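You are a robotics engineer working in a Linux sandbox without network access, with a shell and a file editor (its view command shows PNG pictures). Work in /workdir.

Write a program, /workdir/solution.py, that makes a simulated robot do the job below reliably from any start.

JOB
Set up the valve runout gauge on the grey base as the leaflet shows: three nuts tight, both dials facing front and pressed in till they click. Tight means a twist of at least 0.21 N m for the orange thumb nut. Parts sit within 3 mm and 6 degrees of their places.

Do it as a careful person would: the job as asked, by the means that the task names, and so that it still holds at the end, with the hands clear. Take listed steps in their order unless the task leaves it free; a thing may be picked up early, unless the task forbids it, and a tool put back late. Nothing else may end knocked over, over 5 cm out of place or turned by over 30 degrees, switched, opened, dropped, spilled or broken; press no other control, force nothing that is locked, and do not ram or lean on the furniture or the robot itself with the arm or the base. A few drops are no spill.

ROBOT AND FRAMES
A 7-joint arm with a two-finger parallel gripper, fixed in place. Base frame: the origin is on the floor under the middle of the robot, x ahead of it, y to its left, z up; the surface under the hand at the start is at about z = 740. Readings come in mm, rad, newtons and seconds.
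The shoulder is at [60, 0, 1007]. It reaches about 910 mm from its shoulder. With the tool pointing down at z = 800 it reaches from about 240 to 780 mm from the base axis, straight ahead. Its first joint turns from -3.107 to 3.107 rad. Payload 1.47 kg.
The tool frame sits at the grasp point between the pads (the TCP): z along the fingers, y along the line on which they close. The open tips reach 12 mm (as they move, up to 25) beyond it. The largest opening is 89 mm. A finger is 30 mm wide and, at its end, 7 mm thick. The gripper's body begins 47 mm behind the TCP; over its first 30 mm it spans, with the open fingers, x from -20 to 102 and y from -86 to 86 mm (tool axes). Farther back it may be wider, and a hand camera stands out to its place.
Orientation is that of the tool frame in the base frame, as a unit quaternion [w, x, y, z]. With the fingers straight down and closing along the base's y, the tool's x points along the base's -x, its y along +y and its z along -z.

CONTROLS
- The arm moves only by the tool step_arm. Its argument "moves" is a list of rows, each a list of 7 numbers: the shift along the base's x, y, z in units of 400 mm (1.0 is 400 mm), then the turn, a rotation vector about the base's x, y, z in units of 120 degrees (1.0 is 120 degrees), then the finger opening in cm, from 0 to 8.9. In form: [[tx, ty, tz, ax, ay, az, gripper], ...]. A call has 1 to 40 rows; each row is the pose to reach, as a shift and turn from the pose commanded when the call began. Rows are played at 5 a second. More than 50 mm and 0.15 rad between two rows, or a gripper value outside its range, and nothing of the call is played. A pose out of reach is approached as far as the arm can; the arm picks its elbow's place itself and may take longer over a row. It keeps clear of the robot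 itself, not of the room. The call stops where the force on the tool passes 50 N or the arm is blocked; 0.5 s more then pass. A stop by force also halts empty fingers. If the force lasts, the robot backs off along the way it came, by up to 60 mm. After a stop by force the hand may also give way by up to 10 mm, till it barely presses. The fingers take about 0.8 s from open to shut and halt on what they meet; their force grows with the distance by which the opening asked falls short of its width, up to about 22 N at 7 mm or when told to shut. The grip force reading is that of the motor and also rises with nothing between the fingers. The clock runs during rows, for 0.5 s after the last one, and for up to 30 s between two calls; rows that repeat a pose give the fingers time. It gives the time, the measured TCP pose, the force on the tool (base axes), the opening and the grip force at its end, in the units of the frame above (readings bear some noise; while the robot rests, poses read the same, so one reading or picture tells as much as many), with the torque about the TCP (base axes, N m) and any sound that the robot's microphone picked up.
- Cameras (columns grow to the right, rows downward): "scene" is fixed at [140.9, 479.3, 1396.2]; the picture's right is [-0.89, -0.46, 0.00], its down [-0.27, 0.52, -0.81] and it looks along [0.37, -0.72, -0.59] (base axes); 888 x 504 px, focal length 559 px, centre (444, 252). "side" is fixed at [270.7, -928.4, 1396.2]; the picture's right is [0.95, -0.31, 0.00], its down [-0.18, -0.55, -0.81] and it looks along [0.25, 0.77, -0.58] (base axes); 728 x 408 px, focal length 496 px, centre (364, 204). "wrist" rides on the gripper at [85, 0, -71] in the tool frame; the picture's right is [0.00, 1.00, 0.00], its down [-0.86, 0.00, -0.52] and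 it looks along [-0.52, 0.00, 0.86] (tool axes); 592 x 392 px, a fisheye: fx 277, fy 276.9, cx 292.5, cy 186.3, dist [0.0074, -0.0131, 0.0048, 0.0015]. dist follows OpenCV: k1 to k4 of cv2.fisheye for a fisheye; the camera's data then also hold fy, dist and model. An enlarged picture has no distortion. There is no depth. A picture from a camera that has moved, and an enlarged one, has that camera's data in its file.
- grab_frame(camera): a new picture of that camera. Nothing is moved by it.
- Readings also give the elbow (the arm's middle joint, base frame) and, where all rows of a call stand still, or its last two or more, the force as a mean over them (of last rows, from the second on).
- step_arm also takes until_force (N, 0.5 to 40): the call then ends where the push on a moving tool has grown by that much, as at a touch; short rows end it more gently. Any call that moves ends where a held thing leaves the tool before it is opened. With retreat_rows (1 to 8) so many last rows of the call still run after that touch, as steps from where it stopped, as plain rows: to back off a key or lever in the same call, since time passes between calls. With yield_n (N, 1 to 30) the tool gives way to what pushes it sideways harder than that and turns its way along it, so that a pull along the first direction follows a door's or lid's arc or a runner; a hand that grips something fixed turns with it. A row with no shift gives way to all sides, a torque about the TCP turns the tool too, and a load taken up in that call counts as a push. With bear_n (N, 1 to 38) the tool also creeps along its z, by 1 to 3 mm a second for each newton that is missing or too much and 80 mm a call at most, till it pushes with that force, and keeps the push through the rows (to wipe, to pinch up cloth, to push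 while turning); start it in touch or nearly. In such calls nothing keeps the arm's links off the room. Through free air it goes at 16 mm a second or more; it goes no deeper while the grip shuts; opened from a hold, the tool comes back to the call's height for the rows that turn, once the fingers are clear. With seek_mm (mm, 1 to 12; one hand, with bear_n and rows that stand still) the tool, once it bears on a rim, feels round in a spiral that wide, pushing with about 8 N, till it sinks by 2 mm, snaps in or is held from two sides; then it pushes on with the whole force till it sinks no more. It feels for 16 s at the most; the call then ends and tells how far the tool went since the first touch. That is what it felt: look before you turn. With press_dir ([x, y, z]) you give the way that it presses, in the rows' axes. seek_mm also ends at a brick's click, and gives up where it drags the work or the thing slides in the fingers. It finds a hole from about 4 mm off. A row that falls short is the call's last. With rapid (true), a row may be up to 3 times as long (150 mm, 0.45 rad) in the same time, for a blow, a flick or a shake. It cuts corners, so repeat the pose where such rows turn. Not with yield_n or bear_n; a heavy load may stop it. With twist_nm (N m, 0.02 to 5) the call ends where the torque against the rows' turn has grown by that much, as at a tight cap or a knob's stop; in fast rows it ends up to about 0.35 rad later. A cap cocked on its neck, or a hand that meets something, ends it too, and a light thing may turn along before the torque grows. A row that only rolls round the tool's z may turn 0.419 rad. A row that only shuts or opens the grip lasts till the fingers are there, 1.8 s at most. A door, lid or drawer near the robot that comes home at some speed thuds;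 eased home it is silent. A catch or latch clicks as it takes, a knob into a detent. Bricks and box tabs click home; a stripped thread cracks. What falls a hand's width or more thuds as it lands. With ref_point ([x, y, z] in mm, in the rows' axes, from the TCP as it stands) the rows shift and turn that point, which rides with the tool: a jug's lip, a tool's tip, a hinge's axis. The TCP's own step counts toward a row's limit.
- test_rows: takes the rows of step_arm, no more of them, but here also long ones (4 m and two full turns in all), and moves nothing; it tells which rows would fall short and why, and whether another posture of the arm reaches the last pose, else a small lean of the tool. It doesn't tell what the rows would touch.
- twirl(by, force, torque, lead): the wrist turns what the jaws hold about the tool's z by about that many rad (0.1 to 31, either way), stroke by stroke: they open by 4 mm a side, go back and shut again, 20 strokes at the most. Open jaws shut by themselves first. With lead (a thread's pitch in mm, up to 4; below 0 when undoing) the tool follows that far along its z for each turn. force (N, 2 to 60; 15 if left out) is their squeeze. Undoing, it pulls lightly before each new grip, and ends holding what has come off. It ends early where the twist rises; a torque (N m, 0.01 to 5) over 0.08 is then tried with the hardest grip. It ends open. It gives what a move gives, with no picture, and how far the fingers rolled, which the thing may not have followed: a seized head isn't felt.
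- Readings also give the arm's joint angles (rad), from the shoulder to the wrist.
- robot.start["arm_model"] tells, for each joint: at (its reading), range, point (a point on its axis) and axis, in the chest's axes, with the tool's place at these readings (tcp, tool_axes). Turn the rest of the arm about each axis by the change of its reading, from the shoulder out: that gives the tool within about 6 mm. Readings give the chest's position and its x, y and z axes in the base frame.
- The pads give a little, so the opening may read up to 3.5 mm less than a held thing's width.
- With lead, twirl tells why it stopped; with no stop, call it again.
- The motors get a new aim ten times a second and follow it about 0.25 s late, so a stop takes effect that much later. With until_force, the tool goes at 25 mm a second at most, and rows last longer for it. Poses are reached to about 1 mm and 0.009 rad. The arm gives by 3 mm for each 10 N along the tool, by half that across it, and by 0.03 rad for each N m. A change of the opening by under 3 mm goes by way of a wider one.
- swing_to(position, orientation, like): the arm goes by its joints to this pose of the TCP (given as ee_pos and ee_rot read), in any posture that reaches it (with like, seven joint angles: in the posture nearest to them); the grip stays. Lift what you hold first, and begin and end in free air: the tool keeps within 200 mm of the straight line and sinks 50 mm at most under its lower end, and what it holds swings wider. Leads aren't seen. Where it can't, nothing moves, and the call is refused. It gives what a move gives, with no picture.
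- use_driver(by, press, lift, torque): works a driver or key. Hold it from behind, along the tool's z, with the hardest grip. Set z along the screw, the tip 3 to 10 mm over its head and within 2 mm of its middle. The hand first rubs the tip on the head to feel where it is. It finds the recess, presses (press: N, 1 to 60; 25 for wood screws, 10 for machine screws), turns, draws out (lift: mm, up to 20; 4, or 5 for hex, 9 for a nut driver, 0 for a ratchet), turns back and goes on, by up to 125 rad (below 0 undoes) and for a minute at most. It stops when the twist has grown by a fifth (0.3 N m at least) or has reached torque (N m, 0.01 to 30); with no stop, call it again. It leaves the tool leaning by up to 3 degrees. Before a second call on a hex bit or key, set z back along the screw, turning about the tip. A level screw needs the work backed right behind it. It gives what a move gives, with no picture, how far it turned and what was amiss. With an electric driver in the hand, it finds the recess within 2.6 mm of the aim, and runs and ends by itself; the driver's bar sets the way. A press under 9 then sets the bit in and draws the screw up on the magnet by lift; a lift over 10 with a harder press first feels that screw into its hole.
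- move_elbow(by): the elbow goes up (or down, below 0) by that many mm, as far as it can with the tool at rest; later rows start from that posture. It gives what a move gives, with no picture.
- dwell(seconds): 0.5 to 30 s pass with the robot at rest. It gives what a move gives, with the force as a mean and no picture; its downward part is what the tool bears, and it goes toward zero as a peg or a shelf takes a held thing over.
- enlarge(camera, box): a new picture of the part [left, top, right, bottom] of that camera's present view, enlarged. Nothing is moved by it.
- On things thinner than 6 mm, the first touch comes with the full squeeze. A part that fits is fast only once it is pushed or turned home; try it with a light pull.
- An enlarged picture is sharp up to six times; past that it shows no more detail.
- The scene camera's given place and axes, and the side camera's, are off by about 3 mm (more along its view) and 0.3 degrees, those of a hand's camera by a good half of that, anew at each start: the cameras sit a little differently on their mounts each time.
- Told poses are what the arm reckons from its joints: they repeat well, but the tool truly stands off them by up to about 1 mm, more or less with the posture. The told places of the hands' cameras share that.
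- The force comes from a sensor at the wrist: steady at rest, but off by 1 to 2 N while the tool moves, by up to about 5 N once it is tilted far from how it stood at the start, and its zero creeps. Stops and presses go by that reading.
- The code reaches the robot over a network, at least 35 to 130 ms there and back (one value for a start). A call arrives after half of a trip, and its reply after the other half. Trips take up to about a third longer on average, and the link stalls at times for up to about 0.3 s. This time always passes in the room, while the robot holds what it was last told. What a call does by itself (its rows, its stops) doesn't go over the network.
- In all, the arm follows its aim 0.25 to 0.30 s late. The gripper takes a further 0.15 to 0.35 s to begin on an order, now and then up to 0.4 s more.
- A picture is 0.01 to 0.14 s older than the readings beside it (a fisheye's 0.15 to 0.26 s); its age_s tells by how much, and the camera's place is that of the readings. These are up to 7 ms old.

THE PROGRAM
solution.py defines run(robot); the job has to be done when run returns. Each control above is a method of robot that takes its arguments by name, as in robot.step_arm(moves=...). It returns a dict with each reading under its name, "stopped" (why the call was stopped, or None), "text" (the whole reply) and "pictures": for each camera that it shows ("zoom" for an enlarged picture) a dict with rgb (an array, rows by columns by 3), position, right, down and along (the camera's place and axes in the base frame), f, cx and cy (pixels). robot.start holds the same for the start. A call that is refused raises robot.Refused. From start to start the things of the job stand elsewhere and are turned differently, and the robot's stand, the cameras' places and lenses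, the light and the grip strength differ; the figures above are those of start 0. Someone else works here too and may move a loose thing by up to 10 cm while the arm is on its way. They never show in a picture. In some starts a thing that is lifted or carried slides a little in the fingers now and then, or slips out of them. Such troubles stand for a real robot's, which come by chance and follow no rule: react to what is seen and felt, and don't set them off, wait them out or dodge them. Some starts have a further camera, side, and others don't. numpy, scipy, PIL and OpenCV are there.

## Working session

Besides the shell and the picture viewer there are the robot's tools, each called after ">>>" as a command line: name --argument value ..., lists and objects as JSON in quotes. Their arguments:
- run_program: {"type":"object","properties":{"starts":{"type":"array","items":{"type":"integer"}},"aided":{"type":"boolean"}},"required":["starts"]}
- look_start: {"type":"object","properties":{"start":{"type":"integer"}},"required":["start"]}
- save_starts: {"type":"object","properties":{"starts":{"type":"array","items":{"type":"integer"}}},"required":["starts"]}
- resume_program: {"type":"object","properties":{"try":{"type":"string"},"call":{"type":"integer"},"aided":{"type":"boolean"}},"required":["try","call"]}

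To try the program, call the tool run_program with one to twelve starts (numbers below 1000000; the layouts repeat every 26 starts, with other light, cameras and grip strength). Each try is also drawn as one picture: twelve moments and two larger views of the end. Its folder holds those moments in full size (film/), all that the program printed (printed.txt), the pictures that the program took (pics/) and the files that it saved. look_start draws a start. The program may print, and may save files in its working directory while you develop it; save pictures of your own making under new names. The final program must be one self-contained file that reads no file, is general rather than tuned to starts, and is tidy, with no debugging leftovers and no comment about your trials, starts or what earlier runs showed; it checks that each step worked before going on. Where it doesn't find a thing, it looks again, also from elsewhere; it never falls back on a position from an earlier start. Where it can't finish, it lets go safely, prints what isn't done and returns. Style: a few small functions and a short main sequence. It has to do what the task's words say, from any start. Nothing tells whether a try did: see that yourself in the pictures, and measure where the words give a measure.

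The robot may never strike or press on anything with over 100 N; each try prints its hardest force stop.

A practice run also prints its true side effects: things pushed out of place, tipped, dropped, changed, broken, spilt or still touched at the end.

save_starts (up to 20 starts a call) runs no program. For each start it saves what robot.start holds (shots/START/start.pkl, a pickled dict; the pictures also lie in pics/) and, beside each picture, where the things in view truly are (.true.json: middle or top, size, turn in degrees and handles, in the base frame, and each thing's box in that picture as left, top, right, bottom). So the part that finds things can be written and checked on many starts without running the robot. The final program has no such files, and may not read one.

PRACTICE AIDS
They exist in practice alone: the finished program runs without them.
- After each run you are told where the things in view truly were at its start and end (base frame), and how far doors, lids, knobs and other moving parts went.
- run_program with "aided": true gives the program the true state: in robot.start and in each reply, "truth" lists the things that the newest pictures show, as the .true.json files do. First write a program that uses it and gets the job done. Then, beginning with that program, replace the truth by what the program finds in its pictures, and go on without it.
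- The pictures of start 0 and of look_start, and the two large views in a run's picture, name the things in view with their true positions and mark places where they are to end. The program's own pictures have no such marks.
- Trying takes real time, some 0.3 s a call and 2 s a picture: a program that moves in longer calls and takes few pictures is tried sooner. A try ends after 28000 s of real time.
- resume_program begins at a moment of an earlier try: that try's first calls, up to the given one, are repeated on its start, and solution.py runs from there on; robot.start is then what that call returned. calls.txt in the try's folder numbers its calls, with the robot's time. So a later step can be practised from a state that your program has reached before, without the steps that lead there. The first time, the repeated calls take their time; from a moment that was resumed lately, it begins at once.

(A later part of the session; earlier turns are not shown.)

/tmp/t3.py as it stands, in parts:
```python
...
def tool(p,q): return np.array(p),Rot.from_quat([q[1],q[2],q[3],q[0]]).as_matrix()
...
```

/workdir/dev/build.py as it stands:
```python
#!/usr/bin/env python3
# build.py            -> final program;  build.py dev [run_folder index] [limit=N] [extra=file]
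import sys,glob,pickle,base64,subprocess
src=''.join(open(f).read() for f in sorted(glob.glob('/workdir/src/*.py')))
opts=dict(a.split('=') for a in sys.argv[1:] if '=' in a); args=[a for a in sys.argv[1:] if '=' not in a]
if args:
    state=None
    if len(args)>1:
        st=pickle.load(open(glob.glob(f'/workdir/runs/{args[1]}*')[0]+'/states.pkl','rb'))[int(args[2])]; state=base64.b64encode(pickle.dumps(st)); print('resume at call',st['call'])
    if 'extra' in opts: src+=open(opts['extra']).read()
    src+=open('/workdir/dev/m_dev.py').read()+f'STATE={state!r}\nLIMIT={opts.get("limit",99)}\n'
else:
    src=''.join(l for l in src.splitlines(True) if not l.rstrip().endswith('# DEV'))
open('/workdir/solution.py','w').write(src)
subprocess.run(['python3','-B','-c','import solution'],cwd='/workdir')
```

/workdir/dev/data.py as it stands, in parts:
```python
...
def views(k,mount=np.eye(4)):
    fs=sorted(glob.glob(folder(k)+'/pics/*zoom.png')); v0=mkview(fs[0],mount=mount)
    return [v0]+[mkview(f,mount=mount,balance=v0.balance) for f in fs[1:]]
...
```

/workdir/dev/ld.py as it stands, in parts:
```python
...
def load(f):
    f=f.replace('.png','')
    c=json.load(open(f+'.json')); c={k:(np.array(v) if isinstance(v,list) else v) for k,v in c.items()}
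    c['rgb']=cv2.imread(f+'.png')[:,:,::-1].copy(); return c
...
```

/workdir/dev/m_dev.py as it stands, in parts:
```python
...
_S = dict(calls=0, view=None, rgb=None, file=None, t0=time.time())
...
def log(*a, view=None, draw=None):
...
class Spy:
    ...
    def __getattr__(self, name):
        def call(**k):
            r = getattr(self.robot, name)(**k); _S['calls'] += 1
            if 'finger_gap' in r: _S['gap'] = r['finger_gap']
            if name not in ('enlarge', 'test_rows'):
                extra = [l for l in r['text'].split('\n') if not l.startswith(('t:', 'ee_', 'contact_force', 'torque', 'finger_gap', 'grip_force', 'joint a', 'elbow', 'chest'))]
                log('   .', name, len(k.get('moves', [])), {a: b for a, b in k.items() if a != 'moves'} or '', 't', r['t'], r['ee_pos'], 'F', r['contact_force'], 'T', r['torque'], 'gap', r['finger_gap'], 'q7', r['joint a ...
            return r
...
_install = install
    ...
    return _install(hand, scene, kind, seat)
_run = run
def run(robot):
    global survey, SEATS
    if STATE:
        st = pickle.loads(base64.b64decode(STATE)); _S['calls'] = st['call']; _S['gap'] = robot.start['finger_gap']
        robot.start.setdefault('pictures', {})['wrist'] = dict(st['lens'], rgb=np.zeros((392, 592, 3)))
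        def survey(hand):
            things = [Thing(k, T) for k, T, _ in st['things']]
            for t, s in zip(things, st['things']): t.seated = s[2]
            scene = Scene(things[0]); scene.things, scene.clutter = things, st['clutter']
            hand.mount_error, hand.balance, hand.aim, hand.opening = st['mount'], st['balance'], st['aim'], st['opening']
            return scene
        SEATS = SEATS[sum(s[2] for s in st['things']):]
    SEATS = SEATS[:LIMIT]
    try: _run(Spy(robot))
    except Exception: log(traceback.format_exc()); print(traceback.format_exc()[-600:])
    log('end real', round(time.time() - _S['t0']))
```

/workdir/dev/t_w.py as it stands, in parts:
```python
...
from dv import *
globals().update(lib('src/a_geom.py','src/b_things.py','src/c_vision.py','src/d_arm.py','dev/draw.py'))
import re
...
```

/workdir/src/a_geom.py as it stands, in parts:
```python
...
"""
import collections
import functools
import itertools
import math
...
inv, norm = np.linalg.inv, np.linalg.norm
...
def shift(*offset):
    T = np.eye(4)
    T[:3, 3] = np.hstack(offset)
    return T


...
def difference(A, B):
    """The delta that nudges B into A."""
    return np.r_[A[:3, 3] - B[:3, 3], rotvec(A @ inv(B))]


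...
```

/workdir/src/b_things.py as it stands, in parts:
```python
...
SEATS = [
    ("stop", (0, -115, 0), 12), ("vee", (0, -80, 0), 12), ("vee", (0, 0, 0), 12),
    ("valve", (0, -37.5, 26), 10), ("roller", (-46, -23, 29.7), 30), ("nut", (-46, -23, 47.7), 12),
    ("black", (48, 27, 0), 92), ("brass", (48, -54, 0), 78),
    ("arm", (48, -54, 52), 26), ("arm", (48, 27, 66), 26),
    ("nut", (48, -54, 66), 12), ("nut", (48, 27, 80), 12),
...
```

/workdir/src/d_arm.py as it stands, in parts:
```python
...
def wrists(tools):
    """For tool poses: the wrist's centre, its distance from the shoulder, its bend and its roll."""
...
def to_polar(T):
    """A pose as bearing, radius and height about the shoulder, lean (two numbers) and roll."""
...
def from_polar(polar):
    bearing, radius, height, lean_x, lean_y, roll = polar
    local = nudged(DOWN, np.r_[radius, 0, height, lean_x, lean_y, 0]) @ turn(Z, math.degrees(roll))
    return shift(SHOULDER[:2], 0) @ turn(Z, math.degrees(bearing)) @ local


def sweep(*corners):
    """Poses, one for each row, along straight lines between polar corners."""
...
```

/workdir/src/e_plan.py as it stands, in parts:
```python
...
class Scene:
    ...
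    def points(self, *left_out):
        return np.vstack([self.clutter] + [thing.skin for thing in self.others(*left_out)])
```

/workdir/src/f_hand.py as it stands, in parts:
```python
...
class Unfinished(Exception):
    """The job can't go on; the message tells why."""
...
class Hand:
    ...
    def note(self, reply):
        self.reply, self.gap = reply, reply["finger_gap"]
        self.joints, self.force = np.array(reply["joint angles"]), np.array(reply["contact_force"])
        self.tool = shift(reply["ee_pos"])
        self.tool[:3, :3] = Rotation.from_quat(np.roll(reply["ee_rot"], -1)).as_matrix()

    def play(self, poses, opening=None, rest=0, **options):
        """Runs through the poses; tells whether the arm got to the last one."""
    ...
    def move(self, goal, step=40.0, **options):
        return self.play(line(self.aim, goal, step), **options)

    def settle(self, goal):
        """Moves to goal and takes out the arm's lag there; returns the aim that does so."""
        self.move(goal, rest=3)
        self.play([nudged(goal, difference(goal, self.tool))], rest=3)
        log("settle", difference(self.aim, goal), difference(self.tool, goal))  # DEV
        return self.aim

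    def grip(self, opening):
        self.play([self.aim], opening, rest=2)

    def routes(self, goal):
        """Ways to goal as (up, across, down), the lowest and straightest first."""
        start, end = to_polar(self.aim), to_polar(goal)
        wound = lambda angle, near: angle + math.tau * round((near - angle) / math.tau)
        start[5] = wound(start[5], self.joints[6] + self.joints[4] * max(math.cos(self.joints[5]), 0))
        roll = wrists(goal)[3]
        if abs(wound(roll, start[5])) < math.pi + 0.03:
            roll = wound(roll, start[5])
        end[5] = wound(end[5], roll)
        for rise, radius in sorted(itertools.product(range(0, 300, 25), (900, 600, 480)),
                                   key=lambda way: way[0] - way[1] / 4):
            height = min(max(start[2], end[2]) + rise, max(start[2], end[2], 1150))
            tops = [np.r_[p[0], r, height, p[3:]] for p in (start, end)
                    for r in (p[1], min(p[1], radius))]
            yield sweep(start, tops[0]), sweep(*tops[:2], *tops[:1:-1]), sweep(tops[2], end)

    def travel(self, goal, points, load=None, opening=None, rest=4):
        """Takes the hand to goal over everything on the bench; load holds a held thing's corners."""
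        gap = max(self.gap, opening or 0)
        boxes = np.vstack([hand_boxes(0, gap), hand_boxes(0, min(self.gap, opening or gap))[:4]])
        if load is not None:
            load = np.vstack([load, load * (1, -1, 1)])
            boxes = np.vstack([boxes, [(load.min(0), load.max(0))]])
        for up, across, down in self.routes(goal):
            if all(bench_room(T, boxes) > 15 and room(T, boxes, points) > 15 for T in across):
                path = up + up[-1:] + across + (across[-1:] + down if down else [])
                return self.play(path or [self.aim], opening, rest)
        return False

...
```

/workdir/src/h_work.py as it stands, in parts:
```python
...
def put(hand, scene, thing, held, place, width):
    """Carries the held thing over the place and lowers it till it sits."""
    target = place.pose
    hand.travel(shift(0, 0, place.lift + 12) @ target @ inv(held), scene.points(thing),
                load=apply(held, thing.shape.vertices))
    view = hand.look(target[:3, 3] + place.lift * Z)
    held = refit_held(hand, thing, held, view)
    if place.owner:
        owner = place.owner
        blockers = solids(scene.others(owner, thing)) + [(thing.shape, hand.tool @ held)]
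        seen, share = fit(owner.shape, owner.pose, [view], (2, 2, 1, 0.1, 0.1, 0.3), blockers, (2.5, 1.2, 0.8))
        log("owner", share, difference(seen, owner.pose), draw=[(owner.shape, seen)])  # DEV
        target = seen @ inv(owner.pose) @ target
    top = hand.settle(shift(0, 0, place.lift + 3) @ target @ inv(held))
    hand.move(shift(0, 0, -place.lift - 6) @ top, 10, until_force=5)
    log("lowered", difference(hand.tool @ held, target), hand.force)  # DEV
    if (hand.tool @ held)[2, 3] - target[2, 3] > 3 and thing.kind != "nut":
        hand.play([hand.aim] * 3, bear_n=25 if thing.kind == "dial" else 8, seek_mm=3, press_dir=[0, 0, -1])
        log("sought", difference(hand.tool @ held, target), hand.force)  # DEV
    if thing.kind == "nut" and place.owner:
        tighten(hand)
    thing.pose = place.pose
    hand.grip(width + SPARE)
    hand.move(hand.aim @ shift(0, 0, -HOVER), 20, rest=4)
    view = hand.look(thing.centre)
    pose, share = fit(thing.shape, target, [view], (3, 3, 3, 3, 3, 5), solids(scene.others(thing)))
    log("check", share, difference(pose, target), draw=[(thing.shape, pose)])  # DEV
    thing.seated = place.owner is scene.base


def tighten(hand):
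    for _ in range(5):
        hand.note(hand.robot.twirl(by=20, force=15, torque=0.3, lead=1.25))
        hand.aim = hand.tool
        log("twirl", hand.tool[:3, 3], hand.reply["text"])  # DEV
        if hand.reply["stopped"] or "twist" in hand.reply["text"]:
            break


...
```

```bash
cd /workdir && grep -v '   \. \|look' runs/010_start4/log.txt | cut -c1-220 | head -90; tail -32 runs/010_start4/log.txt | cut -c1-420
```

```text
20 base <[678.4 -76.3 756. ] [0.  0.  0.1]> mount <[ 0.2 -0.1 -2.7] [-0.1 -0.   0. ]>
20 found holder 0.96 <[ 498.9 -325.4  740. ] [-0.  0.  0.]>
20 found rest 0.91 <[703.8  90.4 740.3] [ 0.  -0.   0.2]>
20 found vee 0.99 <[507.2  23.2 739.9] [ -0.   -0.  164.5]>
20 found vee 0.99 <[367.4  33.8 739.9] [  0.    0.1 162. ]>
20 found stop 0.92 <[452.8 -54.6 739.9] [-0.  -0.   3.2]>
20 found arm 0.99 <[ 539.4 -184.2  740. ] [0.  0.  1.1]>
20 found arm 0.97 <[519.9 178.8 740. ] [-0.   0.  39.5]>
20 found nut 0.99 <[ 656.6 -321.1  740.1] [ 0.  -0.   0.1]>
20 found nut 0.99 <[ 723.  -252.8  740. ] [ 0.  -0.   0.1]>
20 found nut 0.98 <[ 728.7 -353.6  740. ] [-0.  -0.  -0.2]>
20 found roller 0.96 <[606.6 103.9 739.9] [ -0.1   0.  100.6]>
20 found brass 1.00 <[611.9  28.4 740. ] [0.  0.  0.2]>
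20 found dial 0.98 <[526.9 -75.6 748.2] [-107.1   34.   107.1]>
20 found dial 0.94 <[ 427.9 -157.2  748.2] [ 43.6  82.1 -43.6]>
20 found black 0.94 <[451.8  18.6 740. ] [-0.   0.  -0.2]>
20 found valve 0.71 <[851.4 173.3 750.8] [  4.6   5.9 103.7]>
20 === install 0 stop real 85
20 plan stop 5.8 steps 1 tested 2 w 44 polar [-0. -0. 79.] [-0.  0. 73.] grip [ 0.  0. 28.]
22 take stop 0.96 [-0.56 -0.10 -0.07 | 0.07 0.00 0.43]
25 gripped 43.90 44 [-0.2 -0.1  0.1]
27 held 0.99 [-1.50 -0.14 1.08 | -0.21 0.25 -0.06]
29 held 0.99 [0.04 0.02 -0.17 | 0.03 0.00 0.00]
29 owner 0.96 [-0.14 0.64 -0.18 | 0.01 0.01 -0.00]
31 settle [0.29 0.03 0.33 | -0.18 -0.09 -0.04] [0.41 0.27 0.67 | -0.22 -0.16 0.04]
32 lowered [0.19 0.66 8.27 | -0.22 -0.16 0.04] [-0.7  0.8 -1.1]
33 sought [-0.10 1.10 -1.13 | -0.14 0.41 0.12] [-1.9 -0.7  7.3]
36 check 0.98 [0.31 0.43 -0.50 | -0.04 -0.17 0.19]
36 === install 1 vee real 213
36 plan vee 6.4 steps 1 tested 94 w 44 polar [-14.   5. -71.] [15.  4. 75.] grip [ 0. -5. 33.]
38 take vee 0.99 [-0.50 -0.91 -0.10 | -0.06 0.02 0.20]
41 gripped 43.90 44 [-0.1 -0.4  0. ]
43 held 0.98 [-1.50 0.06 1.12 | 0.09 -0.49 -0.01]
45 held 0.86 [-0.85 -0.18 -0.06 | -0.31 0.16 0.11]
45 owner 0.98 [0.09 0.44 -0.13 | -0.03 0.02 -0.03]
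47 settle [0.08 -0.21 -0.16 | -0.10 0.36 -0.20] [0.02 0.31 -0.14 | -0.07 0.13 0.18]
48 lowered [-0.33 1.02 9.76 | 0.02 0.20 0.27] [-0.4  1.8  0. ]
49 sought [-0.57 1.76 -0.61 | 0.25 0.18 -0.14] [0.  1.5 0.8]
52 check 0.99 [-0.23 0.15 -0.77 | 0.55 -0.01 -0.21]
52 === install 2 vee real 291
52 plan vee 5.8 steps 1 tested 2 w 14 polar [-0.  0. 24.] [-0.  0. -7.] grip [-0.  0. 31.]
54 take vee 1.00 [-0.50 0.20 -0.03 | -0.00 -0.00 -0.24]
57 gripped 14.00 14 [0.  0.1 0.3]
59 held 0.87 [-0.59 -0.14 -0.07 | -0.18 0.43 -0.20]
61 held 0.96 [0.02 -0.03 0.23 | -0.02 -0.17 -0.05]
61 owner 0.99 [-0.19 0.12 -0.09 | 0.04 -0.02 -0.02]
63 settle [-0.10 -0.38 0.28 | 0.07 -0.08 -0.07] [0.40 -0.52 0.02 | -0.07 0.08 0.07]
64 lowered [-0.34 -0.45 9.32 | -0.07 0.08 0.07] [ 0.2  0.3 -0.9]
65 sought [-0.08 0.16 -0.38 | -0.41 -0.03 0.19] [-4.5 -7.6  8. ]
68 check 0.99 [-0.47 -0.45 -0.28 | 0.24 0.35 -0.23]
68 === install 3 valve real 382
68 plan valve 16.6 steps 2 tested 229 w 7 polar [  1. -23.  -1.] [ 23.  -5. -77.] grip [ 0. 20. 20.]
70 take valve 0.75 [2.11 0.12 0.01 | -0.00 0.01 0.35]
73 gripped 6.80 7 [ 0.4 -0.7  0.4]
75 held 0.72 [-1.28 -0.05 0.78 | 0.04 -2.64 -0.06]
77 held 0.50 [0.22 -0.14 0.59 | 0.16 -0.82 -0.25]
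79 settle [-0.36 -0.39 -0.44 | 0.01 0.18 0.01] [-0.94 -0.01 0.34 | -0.01 -0.18 -0.01]
80 lowered [0.02 0.38 -1.04 | -0.34 0.08 0.07] [ 0.6 -0.5 -0.2]
83 check 0.80 [-1.40 1.09 -0.99 | -0.99 1.70 -0.41]
83 plan valve 6.6 steps 1 tested 8 w 7 polar [  8.  -2. -76.] [-15.  -2.  81.] grip [ 0. 14. 19.]
85 take valve 0.76 [-1.66 0.31 0.01 | 0.00 -0.00 0.20]
88 gripped 6.80 7 [0.1 0.  0. ]
90 held 0.58 [-0.99 -0.05 0.86 | 0.02 -2.28 -0.08]
92 held 0.66 [-0.00 -0.15 -0.87 | 0.11 2.61 -0.42]
92 owner 0.95 [0.28 0.13 -0.27 | 0.01 -0.02 -0.02]
94 settle [0.44 0.43 -0.99 | 0.55 0.41 -0.03] [-0.24 -0.43 -0.61 | 0.28 -0.09 -0.01]
95 lowered [-0.16 -0.62 0.68 | 0.03 -0.02 -0.10] [-0.8 -0.4  0.8]
98 check 0.87 [0.31 -0.01 -0.85 | 0.73 0.01 -0.21]
98 === install 4 roller real 467
98 plan roller 5.8 steps 1 tested 2 w 20 polar [ -0.  -0. -90.] [ -0.   0. -10.] grip [-3.  0. 32.]
100 take roller 1.00 [-0.23 -0.73 0.02 | 0.02 -0.01 -0.37]
103 gripped 20.20 20 [-0.1  0.   0.3]
105 held 0.95 [0.00 0.19 -0.46 | 0.24 0.35 0.04]
107 held 0.88 [1.27 -0.11 -0.29 | -0.10 0.97 -0.26]
107 owner 0.98 [-0.17 0.17 0.07 | 0.00 -0.00 0.04]
109 settle [-0.20 -0.09 0.47 | 0.00 -0.39 0.01] [0.00 0.29 0.33 | -0.23 -0.18 -0.00]
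110 lowered [0.20 0.17 1.04 | -0.23 -0.18 -0.00] [-0.3 -0.2  0.6]
113 check 0.99 [0.23 0.48 0.69 | -0.25 -0.18 0.31]
113 === install 5 nut real 517
113 plan nut 7.7 steps 1 tested 10 w 28 polar [  0.  -0. 129.] [ -0.   0. -10.] grip [-0.  0. 28.]
115 take nut 1.00 [-0.15 -0.16 -0.03 | 0.01 -0.01 -0.14]
118 gripped 27.70 28 [-0.2  0.   0.2]
120 held 0.98 [-1.53 -0.04 1.10 | -0.05 1.08 0.00]
122 held 0.96 [0.75 0.08 0.27 | 0.06 0.12 -0.00]
122 owner 1.00 [-0.21 0.37 0.39 | -0.00 0.00 0.00]
124 settle [0.74 -0.33 -0.08 | -0.23 0.03 0.07] [0.66 0.03 -0.22 | 0.23 -0.03 -0.07]
125 lowered [-0.03 -0.15 8.28 | 0.23 -0.03 -0.07] [-0.6  0.5  0.6]
126 twirl [632.8 -99.5 836.4] t: 347.4
ee_pos: [632.8, -99.5, 836.4]
ee_rot: [-0.012, -0.178, 0.984, 0.01]
contact_force: [-0.2, 0.3, 0.1]
mean force: [-0.11, 0.21, 0.13]
torque: [-0.04, -0.04, -0.01]
finger_gap: 41.8
grip_force: 0.0
joint angles: [0.323, 0.628, -0.611, 1.677, 0.428, 1.007, 3.039]
elbow: [266.0, 36.8, 1218.9]
chest position: [0.0, 0.1, 1006.9]
chest axes: [[1.0, 0.0, 0.0], [0.0, 1.0, 0.0], [0.0, 0.0, 1.0]]
fingers rolled: 16.406
strokes: 6
128    . twirl 0 {'by': 20, 'force': 15, 'torque': 0.3, 'lead': 1.25} t 445.60 [632.5, -99.5, 833.6] F [-0.2, 0.2, 0.2] T [-0.03, -0.04, 0.0] gap 41.80 q7 1.55 the twist at the wrist rose to the torque asked for mean force: [-0.15, 0.44, 0.2] fingers rolled: 5.411 strokes: 4 stopped: the twist at the wrist rose to the torque asked for
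128 twirl [632.5 -99.5 833.6] t: 445.6
ee_pos: [632.5, -99.5, 833.6]
ee_rot: [-0.008, -0.595, 0.804, 0.008]
contact_force: [-0.2, 0.2, 0.2]
mean force: [-0.15, 0.44, 0.2]
torque: [-0.03, -0.04, 0.0]
finger_gap: 41.8
grip_force: 0.1
joint angles: [0.113, 0.557, -0.34, 1.703, 0.22, 0.941, 1.555]
elbow: [257.9, 4.9, 1229.9]
chest position: [0.0, 0.1, 1006.9]
chest axes: [[1.0, 0.0, 0.0], [0.0, 1.0, 0.0], [0.0, 0.0, 1.0]]
fingers rolled: 5.411
strokes: 4
stopped: the twist at the wrist rose to the torque asked for
129    . step_arm 3  t 447.30 [632.5, -99.5, 833.6] F [-0.1, 0.3, 0.2] T [-0.03, -0.03, 0.0] gap 37.40 q7 1.55  mean force: [-0.13, 0.41, 0.17] joints allow a turn about the tool's z of: [1.92, -5.236]
130    . step_arm 7  t 449.40 [633.5, -99.2, 893.4] F [-0.2, 0.4, 0.3] T [-0.04, -0.04, -0.01] gap 37.40 q7 1.58  mean force: [-0.23, 0.25, 0.34] joints allow a turn about the tool's z of: [1.92, -4.887]
131 look [ 84.69  -0.59 -70.65]
131 check 0.98 [0.68 0.09 0.00 | 0.18 0.07 -0.06]
131 end real 829
```

```bash
cd /workdir && grep -A14 'install 5' runs/010_start0/log.txt | cut -c1-260; grep look runs/010_start0/log.txt | head -24 | tr '\n' ' '
```

```text
97 === install 5 nut real 435
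97 plan nut 16.2 steps 2 tested 9 w 28 polar [ -0. -15.   1.] [-13.   8. 120.] grip [ 1.  0. 31.]
98    . step_arm 12  t 222.10 [711.1, -337.1, 875.0] F [0.1, 0.2, 0.0] T [-0.03, 0.0, -0.01] gap 38.10 q7 -0.47  out of reach, approached as far as the arm can: row 5 (row 5: joint 1 at its end (1 is at the shoulder); short by 31.0 mm and 0.087 rad) joints all
99 look [ 84.12   1.16 -71.21]
99 take nut 0.96 [-0.61 -0.76 -0.00 | -0.01 -0.00 -0.00]
100    . step_arm 3  t 223.10 [711.6, -339.8, 870.9] F [0.1, 0.0, 0.0] T [-0.02, 0.01, 0.0] gap 38.10 q7 -0.47  out of reach, approached as far as the arm can: row 1 (row 1: joint 1 at its end (1 is at the shoulder); short by 28.0 mm and 0.035 rad) joints allo
101    . step_arm 5 {'until_force': 8} t 224.00 [712.0, -340.4, 866.9] F [0.0, 0.3, -0.1] T [-0.05, -0.01, -0.01] gap 38.10 q7 -0.47  out of reach, approached as far as the arm can: row 1 (row 1: joint 1 at its end (1 is at the shoulder); short by 32.0 mm and 
101 Traceback (most recent call last):
  File "solution.py", line 1146, in run
    try: _run(Spy(robot))
         ~~~~^^^^^^^^^^^^
  File "solution.py", line 1089, in run
    install(hand, scene, kind, Place(scene.base.pose @ shift(place), scene.base, lift))
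    ~~~~~~~^^^^^^^^^^^^^^^^^^^^^^^^^^^^^^^^^^^^^^^^^^^^^^^^^^^^^^^^^^^^^^^^^^^^^^^^^^^^
  File "solution.py", line 1131, in install
2 look [ 85.03   0.97 -70.52] 4 look [ 85.52   1.02 -70.78] 6 look [ 84.86   0.94 -70.86] 8 look [ 84.67   0.79 -70.91] 10 look [ 84.66   0.81 -71.17] 12 look [ 84.59   0.71 -71.28] 14 look [ 84.85   0.64 -70.88] 16 look [ 85.24   0.79 -70.76] 18 look [ 84.44  -0.3  -70.73] 20 look [ 85.44  -0.69 -70.75] 22 look [ 84.72   0.42 -70.58] 27 look [ 84.13   0.38 -70.64] 29 look [ 84.7    1.16 -70.77] 36 look [ 84.8    0.84 -70.68] 38 look [ 85.74   0.38 -70.95] 43 look [ 86.15   0.2  -70.8 ] 45 look [ 84.81   1.   -70.54] 51 look [ 85.     0.86 -70.46] 53 look [ 84.55  -0.6  -70.79] 58 look [ 84.33  -0.63 -70.39] 60 look [ 84.46  -0.23 -70.82] 67 look [ 84.46  -0.06 -70.67] 69 look [ 84.99   0.94 -70.66] 74 look [ 84.97   0.74 -70.56] 
```

```bash
cd /workdir && grep '   \. ' runs/010_start4/log.txt | sed -n '11,22p;26,33p' | sed 's/joints allow.*\]//' | cut -c1-420; grep '   \. ' runs/010_start4/log.txt | tail -8 | cut -c1-400; head -c 1500 runs/010_start0/calls.txt
```

```text
21    . step_arm 32  t 62.20 [452.8, -54.6, 828.3] F [0.0, 0.1, -0.1] T [-0.01, -0.02, 0.0] gap 54.00 q7 1.40  mean force: [0.17, -0.1, -0.3] 
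23    . step_arm 2  t 63.40 [452.3, -55.1, 818.5] F [-0.1, -0.1, 0.3] T [0.03, -0.03, 0.01] gap 54.00 q7 1.32  
24    . step_arm 4 {'until_force': 8} t 66.40 [452.1, -54.4, 768.3] F [-0.2, 0.0, 0.2] T [0.02, -0.04, 0.0] gap 54.00 q7 1.01  mean force: [-0.11, -0.11, 0.1] 
25    . step_arm 3  t 68.00 [452.0, -54.4, 768.4] F [-0.2, -0.1, 0.1] T [0.01, -0.08, -0.01] gap 43.90 q7 1.01  mean force: [-0.25, -0.09, 0.17] 
26    . step_arm 6  t 69.80 [451.6, -54.7, 818.3] F [-0.1, 0.0, -1.7] T [0.0, -0.03, 0.01] gap 43.90 q7 1.32  mean force: [-0.46, 0.06, -1.44] 
28    . step_arm 15  t 73.60 [677.9, -192.9, 809.9] F [-0.1, -0.1, -1.5] T [0.03, -0.03, 0.0] gap 43.90 q7 0.91  mean force: [0.0, -0.13, -1.83] 
30    . step_arm 4  t 75.20 [677.7, -191.9, 799.9] F [-0.3, 0.1, -1.7] T [0.0, -0.05, 0.0] gap 43.90 q7 0.91  mean force: [-0.18, -0.16, -1.55] 
31    . step_arm 4  t 76.50 [678.4, -191.6, 800.9] F [-0.1, 0.0, -1.5] T [0.0, -0.01, 0.0] gap 43.90 q7 0.91  mean force: [-0.11, -0.02, -1.41] 
32    . step_arm 2 {'until_force': 5} t 77.80 [678.1, -191.1, 793.5] F [-0.7, 0.8, -1.1] T [0.01, 0.0, 0.0] gap 43.90 q7 0.90 stopped in row 2: the force on the tool changed by as much as was asked; the commanded pose now lies on the row's line, as far along as the tool got  stopped in row 2: the force on the tool changed by as much as was asked; the commanded pose now lies on the row's line, as far along as the tool
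33    . step_arm 3 {'bear_n': 8, 'seek_mm': 3, 'press_dir': [0, 0, -1]} t 95.70 [678.1, -190.7, 784.1] F [-1.9, -0.7, 7.3] T [0.07, 0.23, -0.06] gap 43.90 q7 0.88  mean force: [-0.1, 0.03, 5.82] 
34    . step_arm 3  t 98.10 [678.0, -190.7, 784.1] F [0.2, 0.2, -0.1] T [-0.01, 0.02, 0.01] gap 53.60 q7 0.88  mean force: [0.13, -0.04, 0.01] 
35    . step_arm 8  t 100.30 [678.9, -188.7, 838.7] F [-0.1, 0.2, 0.2] T [-0.01, -0.02, -0.01] gap 53.60 q7 0.90  mean force: [-0.07, 0.08, 0.13] 
41    . step_arm 3  t 114.10 [507.8, 26.9, 773.1] F [-0.1, -0.4, 0.0] T [0.05, -0.03, -0.01] gap 43.90 q7 -1.12  mean force: [-0.04, -0.42, -0.03] 
42    . step_arm 6  t 115.90 [507.8, 26.6, 822.4] F [0.0, -0.5, -1.6] T [0.08, -0.03, -0.02] gap 43.90 q7 -1.10  mean force: [-0.16, -0.47, -1.27] 
44    . step_arm 31  t 122.90 [678.6, -162.4, 813.6] F [0.1, 0.6, -0.5] T [-0.12, 0.0, 0.0] gap 43.90 q7 0.80  mean force: [0.19, 0.46, -0.82] 
46    . step_arm 4  t 124.50 [678.4, -162.6, 804.8] F [0.2, 0.4, -0.8] T [-0.07, 0.02, 0.0] gap 43.90 q7 0.79  mean force: [0.24, 0.58, -0.87] 
47    . step_arm 4  t 125.90 [678.5, -162.5, 804.5] F [0.2, 0.5, -0.7] T [-0.09, 0.03, 0.0] gap 43.90 q7 0.79  mean force: [0.14, 0.53, -0.64] 
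48    . step_arm 2 {'until_force': 5} t 127.20 [678.3, -161.8, 799.4] F [-0.4, 1.8, 0.0] T [-0.07, 0.05, -0.01] gap 43.90 q7 0.79 stopped in row 2: the force on the tool changed by as much as was asked; the commanded pose now lies on the row's line, as far along as the tool got  stopped in row 2: the force on the tool changed by as much as was asked; the commanded pose now lies on the row's line, as far along as the 
49    . step_arm 3 {'bear_n': 8, 'seek_mm': 3, 'press_dir': [0, 0, -1]} t 130.20 [678.0, -161.2, 789.0] F [0.0, 1.5, 0.8] T [-0.12, -0.04, 0.01] gap 43.90 q7 0.79 stopped in row 3: it sank and bears again, or is held from two sides; the commanded pose is now the measured one mean force: [-0.63, 2.36, 4.32]  stopped in row 3: it sank and bears again, or is held from two sides; the commanded pose is now the measured on
50    . step_arm 3  t 132.20 [678.0, -161.2, 789.0] F [0.3, 0.5, 0.4] T [-0.08, 0.03, 0.0] gap 53.60 q7 0.79  mean force: [0.18, 0.76, 0.69] 
123    . step_arm 4  t 281.60 [633.0, -98.9, 848.2] F [-0.1, 0.1, -0.2] T [0.0, -0.02, 0.0] gap 27.70 q7 0.25  mean force: [0.0, 0.19, -0.16] joints allow a turn about the tool's z of: [3.142, -3.491]
124    . step_arm 4  t 283.00 [634.4, -99.2, 847.9] F [0.0, 0.1, 0.0] T [-0.02, -0.04, -0.01] gap 27.70 q7 0.25  mean force: [-0.1, 0.12, -0.15] joints allow a turn about the tool's z of: [3.142, -3.491]
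125    . step_arm 2 {'until_force': 5} t 284.20 [633.7, -99.5, 841.4] F [-0.6, 0.5, 0.6] T [-0.02, 0.0, 0.01] gap 27.70 q7 0.26 stopped in row 2: the force on the tool changed by as much as was asked; the commanded pose now lies on the row's line, as far along as the tool got joints allow a turn about the tool's z of: [3.142, -3.491] stopped in row 2: the force on the tool changed by as much as wa
126    . twirl 0 {'by': 20, 'force': 15, 'torque': 0.3, 'lead': 1.25} t 347.40 [632.8, -99.5, 836.4] F [-0.2, 0.3, -0.1] T [-0.05, -0.05, 0.01] gap 41.80 q7 2.45  mean force: [-0.14, 0.32, 0.0] fingers rolled: 18.5 strokes: 7
127    . twirl 0 {'by': 20, 'force': 15, 'torque': 0.3, 'lead': 1.25} t 410.80 [632.3, -99.6, 834.1] F [-0.2, 0.3, 0.1] T [-0.04, -0.04, -0.01] gap 41.80 q7 3.04  mean force: [-0.11, 0.21, 0.13] fingers rolled: 16.406 strokes: 6
128    . twirl 0 {'by': 20, 'force': 15, 'torque': 0.3, 'lead': 1.25} t 445.60 [632.5, -99.5, 833.6] F [-0.2, 0.2, 0.2] T [-0.03, -0.04, 0.0] gap 41.80 q7 1.55 the twist at the wrist rose to the torque asked for mean force: [-0.15, 0.44, 0.2] fingers rolled: 5.411 strokes: 4 stopped: the twist at the wrist rose to the torque asked for
129    . step_arm 3  t 447.30 [632.5, -99.5, 833.6] F [-0.1, 0.3, 0.2] T [-0.03, -0.03, 0.0] gap 37.40 q7 1.55  mean force: [-0.13, 0.41, 0.17] joints allow a turn about the tool's z of: [1.92, -5.236]
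130    . step_arm 7  t 449.40 [633.5, -99.2, 893.4] F [-0.2, 0.4, 0.3] T [-0.04, -0.04, -0.01] gap 37.40 q7 1.58  mean force: [-0.23, 0.25, 0.34] joints allow a turn about the tool's z of: [1.92, -4.887]
1 4.2 s step_arm
2 4.3 s enlarge
3 12.4 s step_arm
4 12.7 s enlarge
5 15.6 s step_arm
6 15.7 s enlarge
7 18.6 s step_arm
8 18.7 s enlarge
9 21.5 s step_arm
10 21.6 s enlarge
11 24.5 s step_arm
12 24.6 s enlarge
13 27.5 s step_arm
14 27.6 s enlarge
15 30.8 s step_arm
16 30.9 s enlarge
17 35.0 s step_arm
18 35.1 s enlarge
19 39.2 s step_arm
20 39.2 s enlarge
21 64.6 s step_arm
22 64.7 s enlarge
23 65.8 s step_arm
24 68.8 s step_arm
25 70.4 s step_arm
26 72.3 s step_arm
27 72.4 s enlarge
28 78.3 s step_arm
29 78.4 s enlarge
30 79.9 s step_arm
31 81.3 s step_arm
32 82.7 s step_arm
33 94.2 s step_arm
34 95.8 s step_arm
35 98.0 s step_arm
36 98.1 s enlarge
37 102.8 s step_arm
38 102.9 s enlarge
39 104.0 s step_arm
40 107.0 s step_arm
41 109.1 s step_arm
42 111.0 s step_arm
43 111.1 s enlarge
44 115.4 s step_arm
45 115.5 s enlarge
46 117.0 s step_arm
47 118.4 s step_arm
48 119.7 s step_arm
49 121.3 s step_arm
50 123.3 s step_arm
51 123.5 s enlarge
52 129.4 s step_arm
53 129.5 s enlarge
54 130.6 s step_arm
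55 133.6 s step_arm
56 135.3 s step_arm
57 137.1 s step_arm
58 137.2 s enlarge
59 140.3 s step_arm
60 140.4 s enlarge
61 141.9 s step_arm
62 143.3 s step_arm
63 144.5 s step_arm
64 162.3 s step_arm
65 164.4 s step_arm
66 166.6 s step_arm
67 166.7 s enlarge
68 172.1 s step_arm
69 172.1 s enlarge
70 173.2 s step_arm
71 176.2 s step_arm
72 177.9 s step_arm
73 179.7 s step_arm
74 179.8 s enlarge
75 183.9 s step_arm
76 184.0 s enlarge
77 185.5 s step_arm
78 186.9 s step_arm
79 188.4 s s
```

```bash
cd /workdir && python3 - <<'E'
import pickle
s=pickle.load(open('/workdir/shots/0/start.pkl','rb')); print(s['arm_model'])
E
grep -o '^[0-9]* .*q7 [-0-9.]*' runs/010_start0/log.txt | awk '{print $1,$NF}' | tr '\n' ';'
```

```text
{'at': [-0.60598, -0.50335, 0.26913, 2.09823, 0.12811, 1.53205, 2.76739], 'range': [[-3.05433, 3.05433], [-2.02458, 2.05949], [-3.05433, 3.05433], [-0.05236, 3.15905], [-3.05433, 3.05433], [-1.65806, 3.10669], [-3.05433, 3.05433]], 'point': [[60.0, 0.0, 0.0], [60.0, 0.0, 0.0], [-56.2, 80.5, 256.7], [-11.8, 66.7, 281.1], [313.2, -50.1, 344.5], [313.2, -50.1, 344.5], [383.9, -77.9, 247.5]], 'axis': [[0.0, 0.0, 1.0], [0.5696, 0.8219, 0.0], [-0.3965, 0.2748, 0.8759], [0.3576, 0.925, -0.1283], [0.9302, -0.365, -0.039], [0.3653, 0.9309, -0.0006], [-0.0003, -0.0005, -1.0]], 'slides': [False, False, False, False, False, False, False], 'tcp': [383.9, -78.0, 97.7], 'tool_axes': [[-1.0, -0.0002, 0.0003], [-0.0002, 1.0, -0.0005], [-0.0003, -0.0005, -1.0]]}
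1 1.91;3 1.79;5 1.65;7 1.58;9 1.73;11 1.40;13 0.94;15 1.70;17 0.04;19 -1.71;21 0.87;23 0.80;24 0.59;25 0.59;26 0.80;28 0.69;30 0.68;31 0.70;32 0.69;33 0.69;34 0.69;35 0.72;37 1.62;39 1.62;40 1.61;41 1.61;42 1.62;44 0.69;46 0.68;47 0.68;48 0.68;49 0.68;50 0.70;52 -1.25;54 -1.26;55 -1.27;56 -1.27;57 -1.25;59 -0.81;61 -0.82;62 -0.83;63 -0.83;64 -0.84;65 -0.84;66 -0.83;68 1.24;70 1.23;71 1.22;72 1.22;73 1.23;75 0.73;77 0.73;78 0.72;79 0.73;80 0.72;81 0.74;83 -2.11;85 -2.12;86 -2.16;87 -2.16;88 -2.12;90 -0.92;92 -0.91;93 -0.91;94 -0.92;95 -0.92;96 -0.89;98 -0.47;100 -0.47;101 -0.47;
```

```bash
cd /workdir && sed -i "s/'q7', r\['joint angles'\]\[6\], r\['stopped'\] or '', ' '.join(extra))/'q', np.round(r['joint angles'], 1), ' '.join(extra))/; s/'elbow', 'chest'))\]/'elbow', 'chest', 'joints allow', 'mean force'))]/" dev/m_dev.py && cat > /tmp/x.py <<'E'


def install(hand, scene, kind, seat):
    log('joints', hand.joints, hand.reply['elbow'])
    hand.move(shift(0, 0, 100) @ hand.aim)
    log('joints', hand.joints, hand.reply['elbow'])
    p = to_polar(hand.aim)
    like = [p[0], 0.3, 0, 1.6, 0, 1.2, float(wrists(hand.aim)[3])]
    r = hand.robot.swing_to(position=hand.reply['ee_pos'], orientation=hand.reply['ee_rot'], like=like)
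    hand.note(r); hand.aim = hand.tool
    log('joints', like, hand.joints, hand.reply['elbow'])
    hand.note(hand.robot.move_elbow(by=100))
    log('joints', hand.joints, hand.reply['elbow'])
    pts = scene.points()
    for r, b, roll in ((330, -10, 90), (600, -30, 0), (320, 20, -90), (600, 20, 100), (350, -30, 0), (640, 0, -120), (330, 0, 160), (600, 0, 0)):
        hand.travel(from_polar([math.radians(b), r, 900, 0, 0, math.radians(roll)]), pts)
        log('joints', r, b, roll, hand.joints, hand.reply['elbow'])
        hand.note(hand.robot.move_elbow(by=100))
        log('joints', hand.joints, hand.reply['elbow'])
    raise Unfinished('test')
E
dev/build.py dev 010_start0 5 extra=/tmp/x.py
```

```text
resume at call 97
```

>>> resume_program --try "010_start0" --call 97

```text
start 0: the program ran to its end; ended at 277 s after 19 calls; force stops 0; side effects: none; picture: runs/011_start0/film.png
truly, at the start (base frame, mm): blue vee block middle [526.0, -251.0, 755.0], turned 14.0 degrees; blue vee block middle [597.0, 39.0, 755.0], turned -56.0 degrees; red end stop middle [450.0, 134.0, 759.0], turned 141.0 degrees; master valve middle [735.0, -9.0, 765.0], turned -97.0 degrees; yellow roller arm middle [503.0, -162.0, 751.0], turned -33.0 degrees; tall black spacer middle [828.0, -417.0, 773.0], turned 65.0 degrees; green dial arm middle [403.0, -201.0, 747.0], turned -47.0 degrees; short brass spacer middle [578.0, -369.0, 766.0], turned 35.0 degrees; green dial arm middle [660.0, 3.0, 747.0], turned -173.0 degrees; dial indicator middle [573.0, -311.0, 749.0], turned -142.0 degrees; dial indicator middle [419.0, -304.0, 749.0], turned -66.0 degrees; orange thumb nut middle [737.0, -376.0, 748.0], turned -145.0 degrees; orange thumb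 nut middle [619.0, -441.0, 748.0], turned 99.0 degrees; orange thumb nut middle [631.0, -538.0, 748.0], turned 80.0 degrees
truly, at the end (base frame, mm): blue vee block middle [678.0, -256.0, 771.0], turned 90.0 degrees; blue vee block middle [678.0, -176.0, 771.0], turned -90.0 degrees; red end stop middle [679.0, -291.0, 775.0], turned 90.0 degrees; master valve middle [678.0, -213.0, 782.0], turned -90.0 degrees; yellow roller arm middle [648.0, -199.0, 797.0], turned -91.0 degrees; tall black spacer middle [828.0, -417.0, 773.0], turned 65.0 degrees; green dial arm middle [403.0, -201.0, 747.0], turned -47.0 degrees; short brass spacer middle [578.0, -369.0, 766.0], turned 35.0 degrees; green dial arm middle [660.0, 3.0, 747.0], turned -173.0 degrees; dial indicator middle [573.0, -311.0, 749.0], turned -142.0 degrees; dial indicator middle [419.0, -304.0, 749.0], turned -66.0 degrees; orange thumb nut middle [737.0, -376.0, 748.0], turned -145.0 degrees; orange thumb nut middle [619.0, -441.0, 748.0], turned 99.0 degrees; orange thumb nut middle [631.0, -538.0, 748.0], turned 80.0 degrees; valve rest middle [735.0, -6.0, 753.0], turned -97.0 degrees; black pivot thumb nut middle [588.0, 182.0, 747.0], turned 90.0 degrees
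Traceback (most recent call last):
  File "solution.py", line 1166, in run
    try: _run(Spy(robot))
         ~~~~^^^^^^^^^^^^
  File "solution.py", line 1089, in run
    install(hand, scene, kind, Place(scene.base.pose @ shift(place), scene.base, lift))
    ~~~~~~~^^^^^^^^^^^^^^^^^^^^^^^^^^^^^^^^^^^^^^^^^^^^^^^^^^^^^^^^^^^^^^^^^^^^^^^^^^^^
  File "solution.py", line 1151, in install
    return _install(hand, scene, kind, seat)
  File "solution.py", line 1109, in install
    raise Unfinished('test')
<run_path>.Unfinished: test
```

```bash
cd /workdir && cut -c1-260 runs/011_start0/log.txt | head -45
```

```text
97 === install 5 nut real 301
97 joints [-2.63 -1.16  1.71  1.46  1.12  1.51 -0.89] [322.1, 86.9, 1118.9]
98    . step_arm 3  t 221.10 [629.3, -198.4, 975.7] F [0.2, 0.5, -0.2] T [-0.06, 0.01, -0.01] gap 29.90 q [-2.7 -1.   1.6  1.3  1.   1.7 -0.8] 
98 joints [-2.69 -1.03  1.64  1.29  1.02  1.68 -0.83] [309.9, 63.9, 1155.0]
99    . swing_to 0 {'position': [629.3, -198.4, 975.7], 'orientation': [-0.004, 1.0, -0.006, -0.014], 'like': [np.float64(-0.33768087913355416), 0.3, 0, 1.6, 0, 1.2, -0.32507490425525]} t 225.80 [629.4, -198.3, 975.3] F [0.1, 0.1, -0.1] T [-0.03, 0.0, 0.0] gap
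99 joints [np.float64(-0.33768087913355416), 0.3, 0, 1.6, 0, 1.2, -0.32507490425525] [-0.34  0.48  0.01  1.36 -0.01  1.33 -0.32] [232.9, -61.0, 1241.9]
100    . move_elbow 0 {'by': 100} t 226.80 [629.3, -198.3, 975.6] F [0.0, 0.2, -0.2] T [-0.04, 0.0, 0.0] gap 29.90 q [-0.3  0.5  0.   1.4 -0.   1.3 -0.3] out of reach, approached as far as the arm can: row 1
100 joints [-0.34  0.48  0.01  1.36 -0.01  1.33 -0.32] [232.0, -60.7, 1242.0]
101    . step_arm 20  t 231.40 [385.0, -57.6, 900.4] F [0.2, 0.1, -0.1] T [-0.02, 0.01, 0.0] gap 29.90 q [-0.3 -0.4  0.1  2.6  0.   0.9  1.5] 
101 joints 330 -10 90 [-0.26 -0.39  0.08  2.63  0.04  0.91  1.54] [0.0, 21.0, 1298.0]
102    . move_elbow 0 {'by': 100} t 232.30 [385.1, -57.6, 900.4] F [0.3, 0.1, 0.0] T [-0.02, 0.04, 0.0] gap 29.90 q [-0.3 -0.4  0.1  2.6  0.   0.9  1.5] out of reach, approached as far as the arm can: row 1
102 joints [-0.26 -0.39  0.08  2.63  0.04  0.91  1.54] [0.0, 21.0, 1298.0]
103    . step_arm 13  t 235.60 [579.0, -300.2, 899.9] F [-0.1, 0.1, -0.2] T [-0.03, -0.03, 0.0] gap 29.90 q [-0.5  0.5 -0.1  1.6  0.   1.1 -0. ] 
103 joints 600 -30 0 [-0.48  0.49 -0.06  1.57  0.04  1.08 -0.02] [223.1, -87.9, 1239.9]
104    . move_elbow 0 {'by': 100} t 236.50 [578.9, -300.2, 899.9] F [0.0, 0.1, -0.1] T [-0.02, 0.0, 0.0] gap 29.90 q [-0.5  0.5 -0.1  1.6  0.   1.1 -0. ] out of reach, approached as far as the arm can: row 1
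104 joints [-0.48  0.49 -0.06  1.57  0.04  1.08 -0.02] [223.1, -87.9, 1239.9]
105    . step_arm 22  t 241.50 [360.6, 109.0, 900.2] F [0.2, 0.1, -0.2] T [-0.02, 0.01, 0.0] gap 29.90 q [ 0.  -0.5  0.3  2.7  0.2  0.9 -1.7] 
105 joints 320 20 -90 [ 0.03 -0.45  0.31  2.66  0.17  0.92 -1.71] [-24.0, 14.0, 1292.1]
106    . move_elbow 0 {'by': 100} t 242.50 [360.6, 109.0, 900.2] F [0.2, 0.1, 0.0] T [-0.02, 0.01, 0.0] gap 29.90 q [ 0.  -0.5  0.3  2.7  0.2  0.9 -1.7] out of reach, approached as far as the arm can: row 1
106 joints [ 0.03 -0.45  0.31  2.66  0.17  0.92 -1.71] [-24.0, 14.0, 1292.1]
107    . step_arm 28  t 248.70 [623.7, 205.1, 900.0] F [-0.1, 0.0, -0.2] T [0.0, -0.01, -0.01] gap 29.90 q [ 0.1  0.5  0.3  1.6 -0.2  1.1  1.9] 
107 joints 600 20 100 [ 0.11  0.52  0.31  1.56 -0.17  1.09  1.85] [245.0, 36.0, 1237.0]
108    . move_elbow 0 {'by': 100} t 249.70 [623.7, 205.1, 900.0] F [-0.1, 0.1, -0.2] T [-0.03, -0.01, -0.01] gap 29.90 q [ 0.1  0.5  0.3  1.6 -0.2  1.1  1.9] out of reach, approached as far as the arm can: row 1
108 joints [ 0.11  0.52  0.31  1.56 -0.17  1.09  1.85] [245.0, 36.0, 1237.0]
109    . step_arm 18  t 253.90 [362.8, -175.0, 899.8] F [0.1, 0.1, -0.1] T [-0.03, 0.0, 0.0] gap 29.90 q [-0.5 -0.3  0.   2.6  0.   0.9 -0. ] 
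109 joints 350 -30 0 [-0.54 -0.32  0.01  2.57  0.01  0.89 -0.01] [23.9, 21.9, 1302.0]
110    . move_elbow 0 {'by': 100} t 254.80 [362.8, -175.0, 899.8] F [0.1, 0.2, -0.2] T [-0.04, 0.01, -0.01] gap 29.90 q [-0.5 -0.3  0.   2.6  0.   0.9 -0. ] out of reach, approached as far as the arm can: row 1
110 joints [-0.54 -0.32  0.01  2.57  0.01  0.89 -0.01] [23.9, 21.9, 1302.0]
111    . step_arm 23  t 260.10 [699.7, -0.1, 900.3] F [0.2, 0.0, -0.3] T [-0.01, 0.02, -0.01] gap 29.90 q [-0.2  0.7  0.3  1.3 -0.2  1.2 -2. ] 
111 joints 640 0 -120 [-0.21  0.67  0.31  1.32 -0.2   1.19 -1.98] [278.9, -31.0, 1206.0]
112    . move_elbow 0 {'by': 100} t 261.00 [699.7, -0.1, 900.2] F [0.2, 0.1, -0.3] T [-0.01, 0.02, -0.01] gap 29.90 q [-0.2  0.7  0.3  1.3 -0.2  1.2 -2. ] out of reach, approached as far as the arm can: row 1
112 joints [-0.21  0.67  0.31  1.32 -0.2   1.19 -1.98] [278.9, -31.0, 1206.0]
113    . step_arm 39  t 269.50 [390.0, 0.3, 900.3] F [0.1, 0.1, -0.2] T [-0.01, 0.01, -0.01] gap 29.90 q [-0.1 -0.4  0.1  2.6  0.1  0.9  2.7] 
113 joints 330 0 160 [-0.14 -0.4   0.14  2.63  0.07  0.9   2.75] [-4.0, 17.1, 1297.1]
114    . move_elbow 0 {'by': 100} t 270.40 [389.9, 0.4, 900.2] F [-0.1, 0.0, -0.2] T [0.0, -0.02, -0.01] gap 29.90 q [-0.1 -0.4  0.1  2.6  0.1  0.9  2.7] out of reach, approached as far as the arm can: row 1
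114 joints [-0.14 -0.4   0.14  2.63  0.07  0.9   2.75] [-4.0, 17.1, 1297.1]
115    . step_arm 24  t 275.80 [659.5, 0.1, 900.4] F [-0.1, 0.1, -0.1] T [-0.03, -0.02, -0.01] gap 29.90 q [-0.1  0.5  0.2  1.6 -0.1  1.1  0.1] 
115 joints 600 0 0 [-0.14  0.5   0.18  1.57 -0.1   1.09  0.07] [245.1, -16.9, 1239.0]
116    . move_elbow 0 {'by': 100} t 276.80 [659.5, 0.1, 900.4] F [0.0, 0.1, -0.1] T [-0.02, -0.01, -0.01] gap 29.90 q [-0.1  0.5  0.2  1.6 -0.1  1.1  0.1] out of reach, approached as far as the arm can: row 1
116 joints [-0.14  0.5   0.18  1.57 -0.1   1.09  0.07] [245.1, -16.9, 1239.0]
116 Traceback (most recent call last):
  File "solution.py", line 1166, in run
    try: _run(Spy(robot))
         ~~~~^^^^^^^^^^^^
  File "solution.py", line 1089, in run
```

```bash
cd /workdir && python3 - <<'E'
p='src/f_hand.py'; s=open(p).read()
a=s.index('    def settle'); b=s.index('    def grip(')
s=s[:a]+s[b:]
s=s.replace('''    def routes(self''','''    def untwist(self):
        """Brings the elbow back over the line from shoulder to wrist, high above the bench."""
        start = to_polar(self.aim)
        top = np.r_[start[:2], max(start[2], 1000), start[3:]]
        self.play(sweep(start, top, np.r_[top[0], min(top[1], 520), top[2:]]) or [self.aim])
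        posture = [start[0], 0.3, 0, 1.6, 0, 1.2, wrists(self.aim)[3]]
        with contextlib.suppress(self.robot.Refused):
            self.note(self.robot.swing_to(position=self.reply["ee_pos"], orientation=self.reply["ee_rot"],
                                          like=np.array(posture).tolist()))
        self.aim = self.tool

    def routes(self''')
s=s.replace('''        gap = max(self.gap, opening or 0)
''','''        if abs(self.joints[2]) > (0.8 if load is None else 1.5):
            self.untwist()
        gap = max(self.gap, opening or 0)
''')
open(p,'w').write(s)
p='src/a_geom.py'; s=open(p).read()
s=s.replace('import collections\n','import collections\nimport contextlib\n'); open(p,'w').write(s)
p='src/h_work.py'; s=open(p).read()
a=s.index('    top = hand.settle'); b=s.index('    if thing.kind == "nut" and place.owner')
s=s[:a]+'''    seated = target @ inv(held)
    hand.move(shift(0, 0, place.lift + 3) @ seated, rest=2)
    log("above", difference(hand.tool, seated))  # DEV
    for _ in range(1 if thing.kind == "nut" else 4):
        before = hand.tool[2, 3]
        hand.move(shift(0, 0, -4) @ seated, 10, until_force=30 if thing.kind == "dial" and place.owner is scene.base else 8)
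        log("lowered", difference(hand.tool, seated), hand.force)  # DEV
        if hand.tool[2, 3] < seated[2, 3] + 1.5 or before - hand.tool[2, 3] < 1:
            break
    if hand.tool[2, 3] - seated[2, 3] > 3 and thing.kind != "nut":
        hand.play([hand.aim] * 3, bear_n=25 if thing.kind == "dial" else 8, seek_mm=3, press_dir=[0, 0, -1])
        log("sought", difference(hand.tool, seated), hand.force)  # DEV
'''+s[b:]
s=s.replace('''        log("twirl", hand.tool[:3, 3], hand.reply["text"])  # DEV
''','').replace("by=20","by=31")
open(p,'w').write(s)
p='dev/m_dev.py'; s=open(p).read()
a=s.index('def install('); b=s.index('_run = run')
s=s[:a]+'''def _save(hand, scene):
    index = sum(t.seated for t in scene.things)
    _S.setdefault('states', {})[index] = dict(call=_S['calls'], things=[(t.kind, t.pose, t.seated) for t in scene.things], clutter=scene.clutter,
        mount=hand.mount_error, balance=hand.balance, aim=hand.aim, opening=hand.opening, lens={k: v for k, v in hand.lens.items() if k != 'rgb'})
    pickle.dump(_S['states'], open('states.pkl', 'wb'))
    return index
def install(hand, scene, kind, seat):
    log('=== install', _save(hand, scene), kind, 'real', round(time.time() - _S['t0']))
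    _install(hand, scene, kind, seat); _save(hand, scene)
'''+s[b:]
s=s.replace("print(traceback.format_exc()[-600:])","print(traceback.format_exc()[-200:])").replace("def run(robot):\n    global survey, SEATS\n","def run(robot):\n    global survey, SEATS\n    _S['t0'] = time.time()\n")
open(p,'w').write(s)
import pickle,numpy as np
st=pickle.load(open('runs/010_start4/states.pkl','rb')); n=dict(st[5]); th=list(n['things']); B=th[0][1]
i=min((i for i,t in enumerate(th) if t[0]=='nut'),key=lambda i:abs(th[i][1][1,3]+252))
T=B.copy(); T[:3,3]+=(-46,-23,47.7); th[i]=('nut',T,True); n['things']=th; n['call']=131
v=pickle.load(open('runs/010_start4/views.pkl','rb')); n['aim']=v[131]['tool']; n['opening']=38; st[6]=n; pickle.dump(st,open('runs/010_start4/states.pkl','wb'))
E
dev/build.py dev 010_start4 6
```

```text
resume at call 131
```

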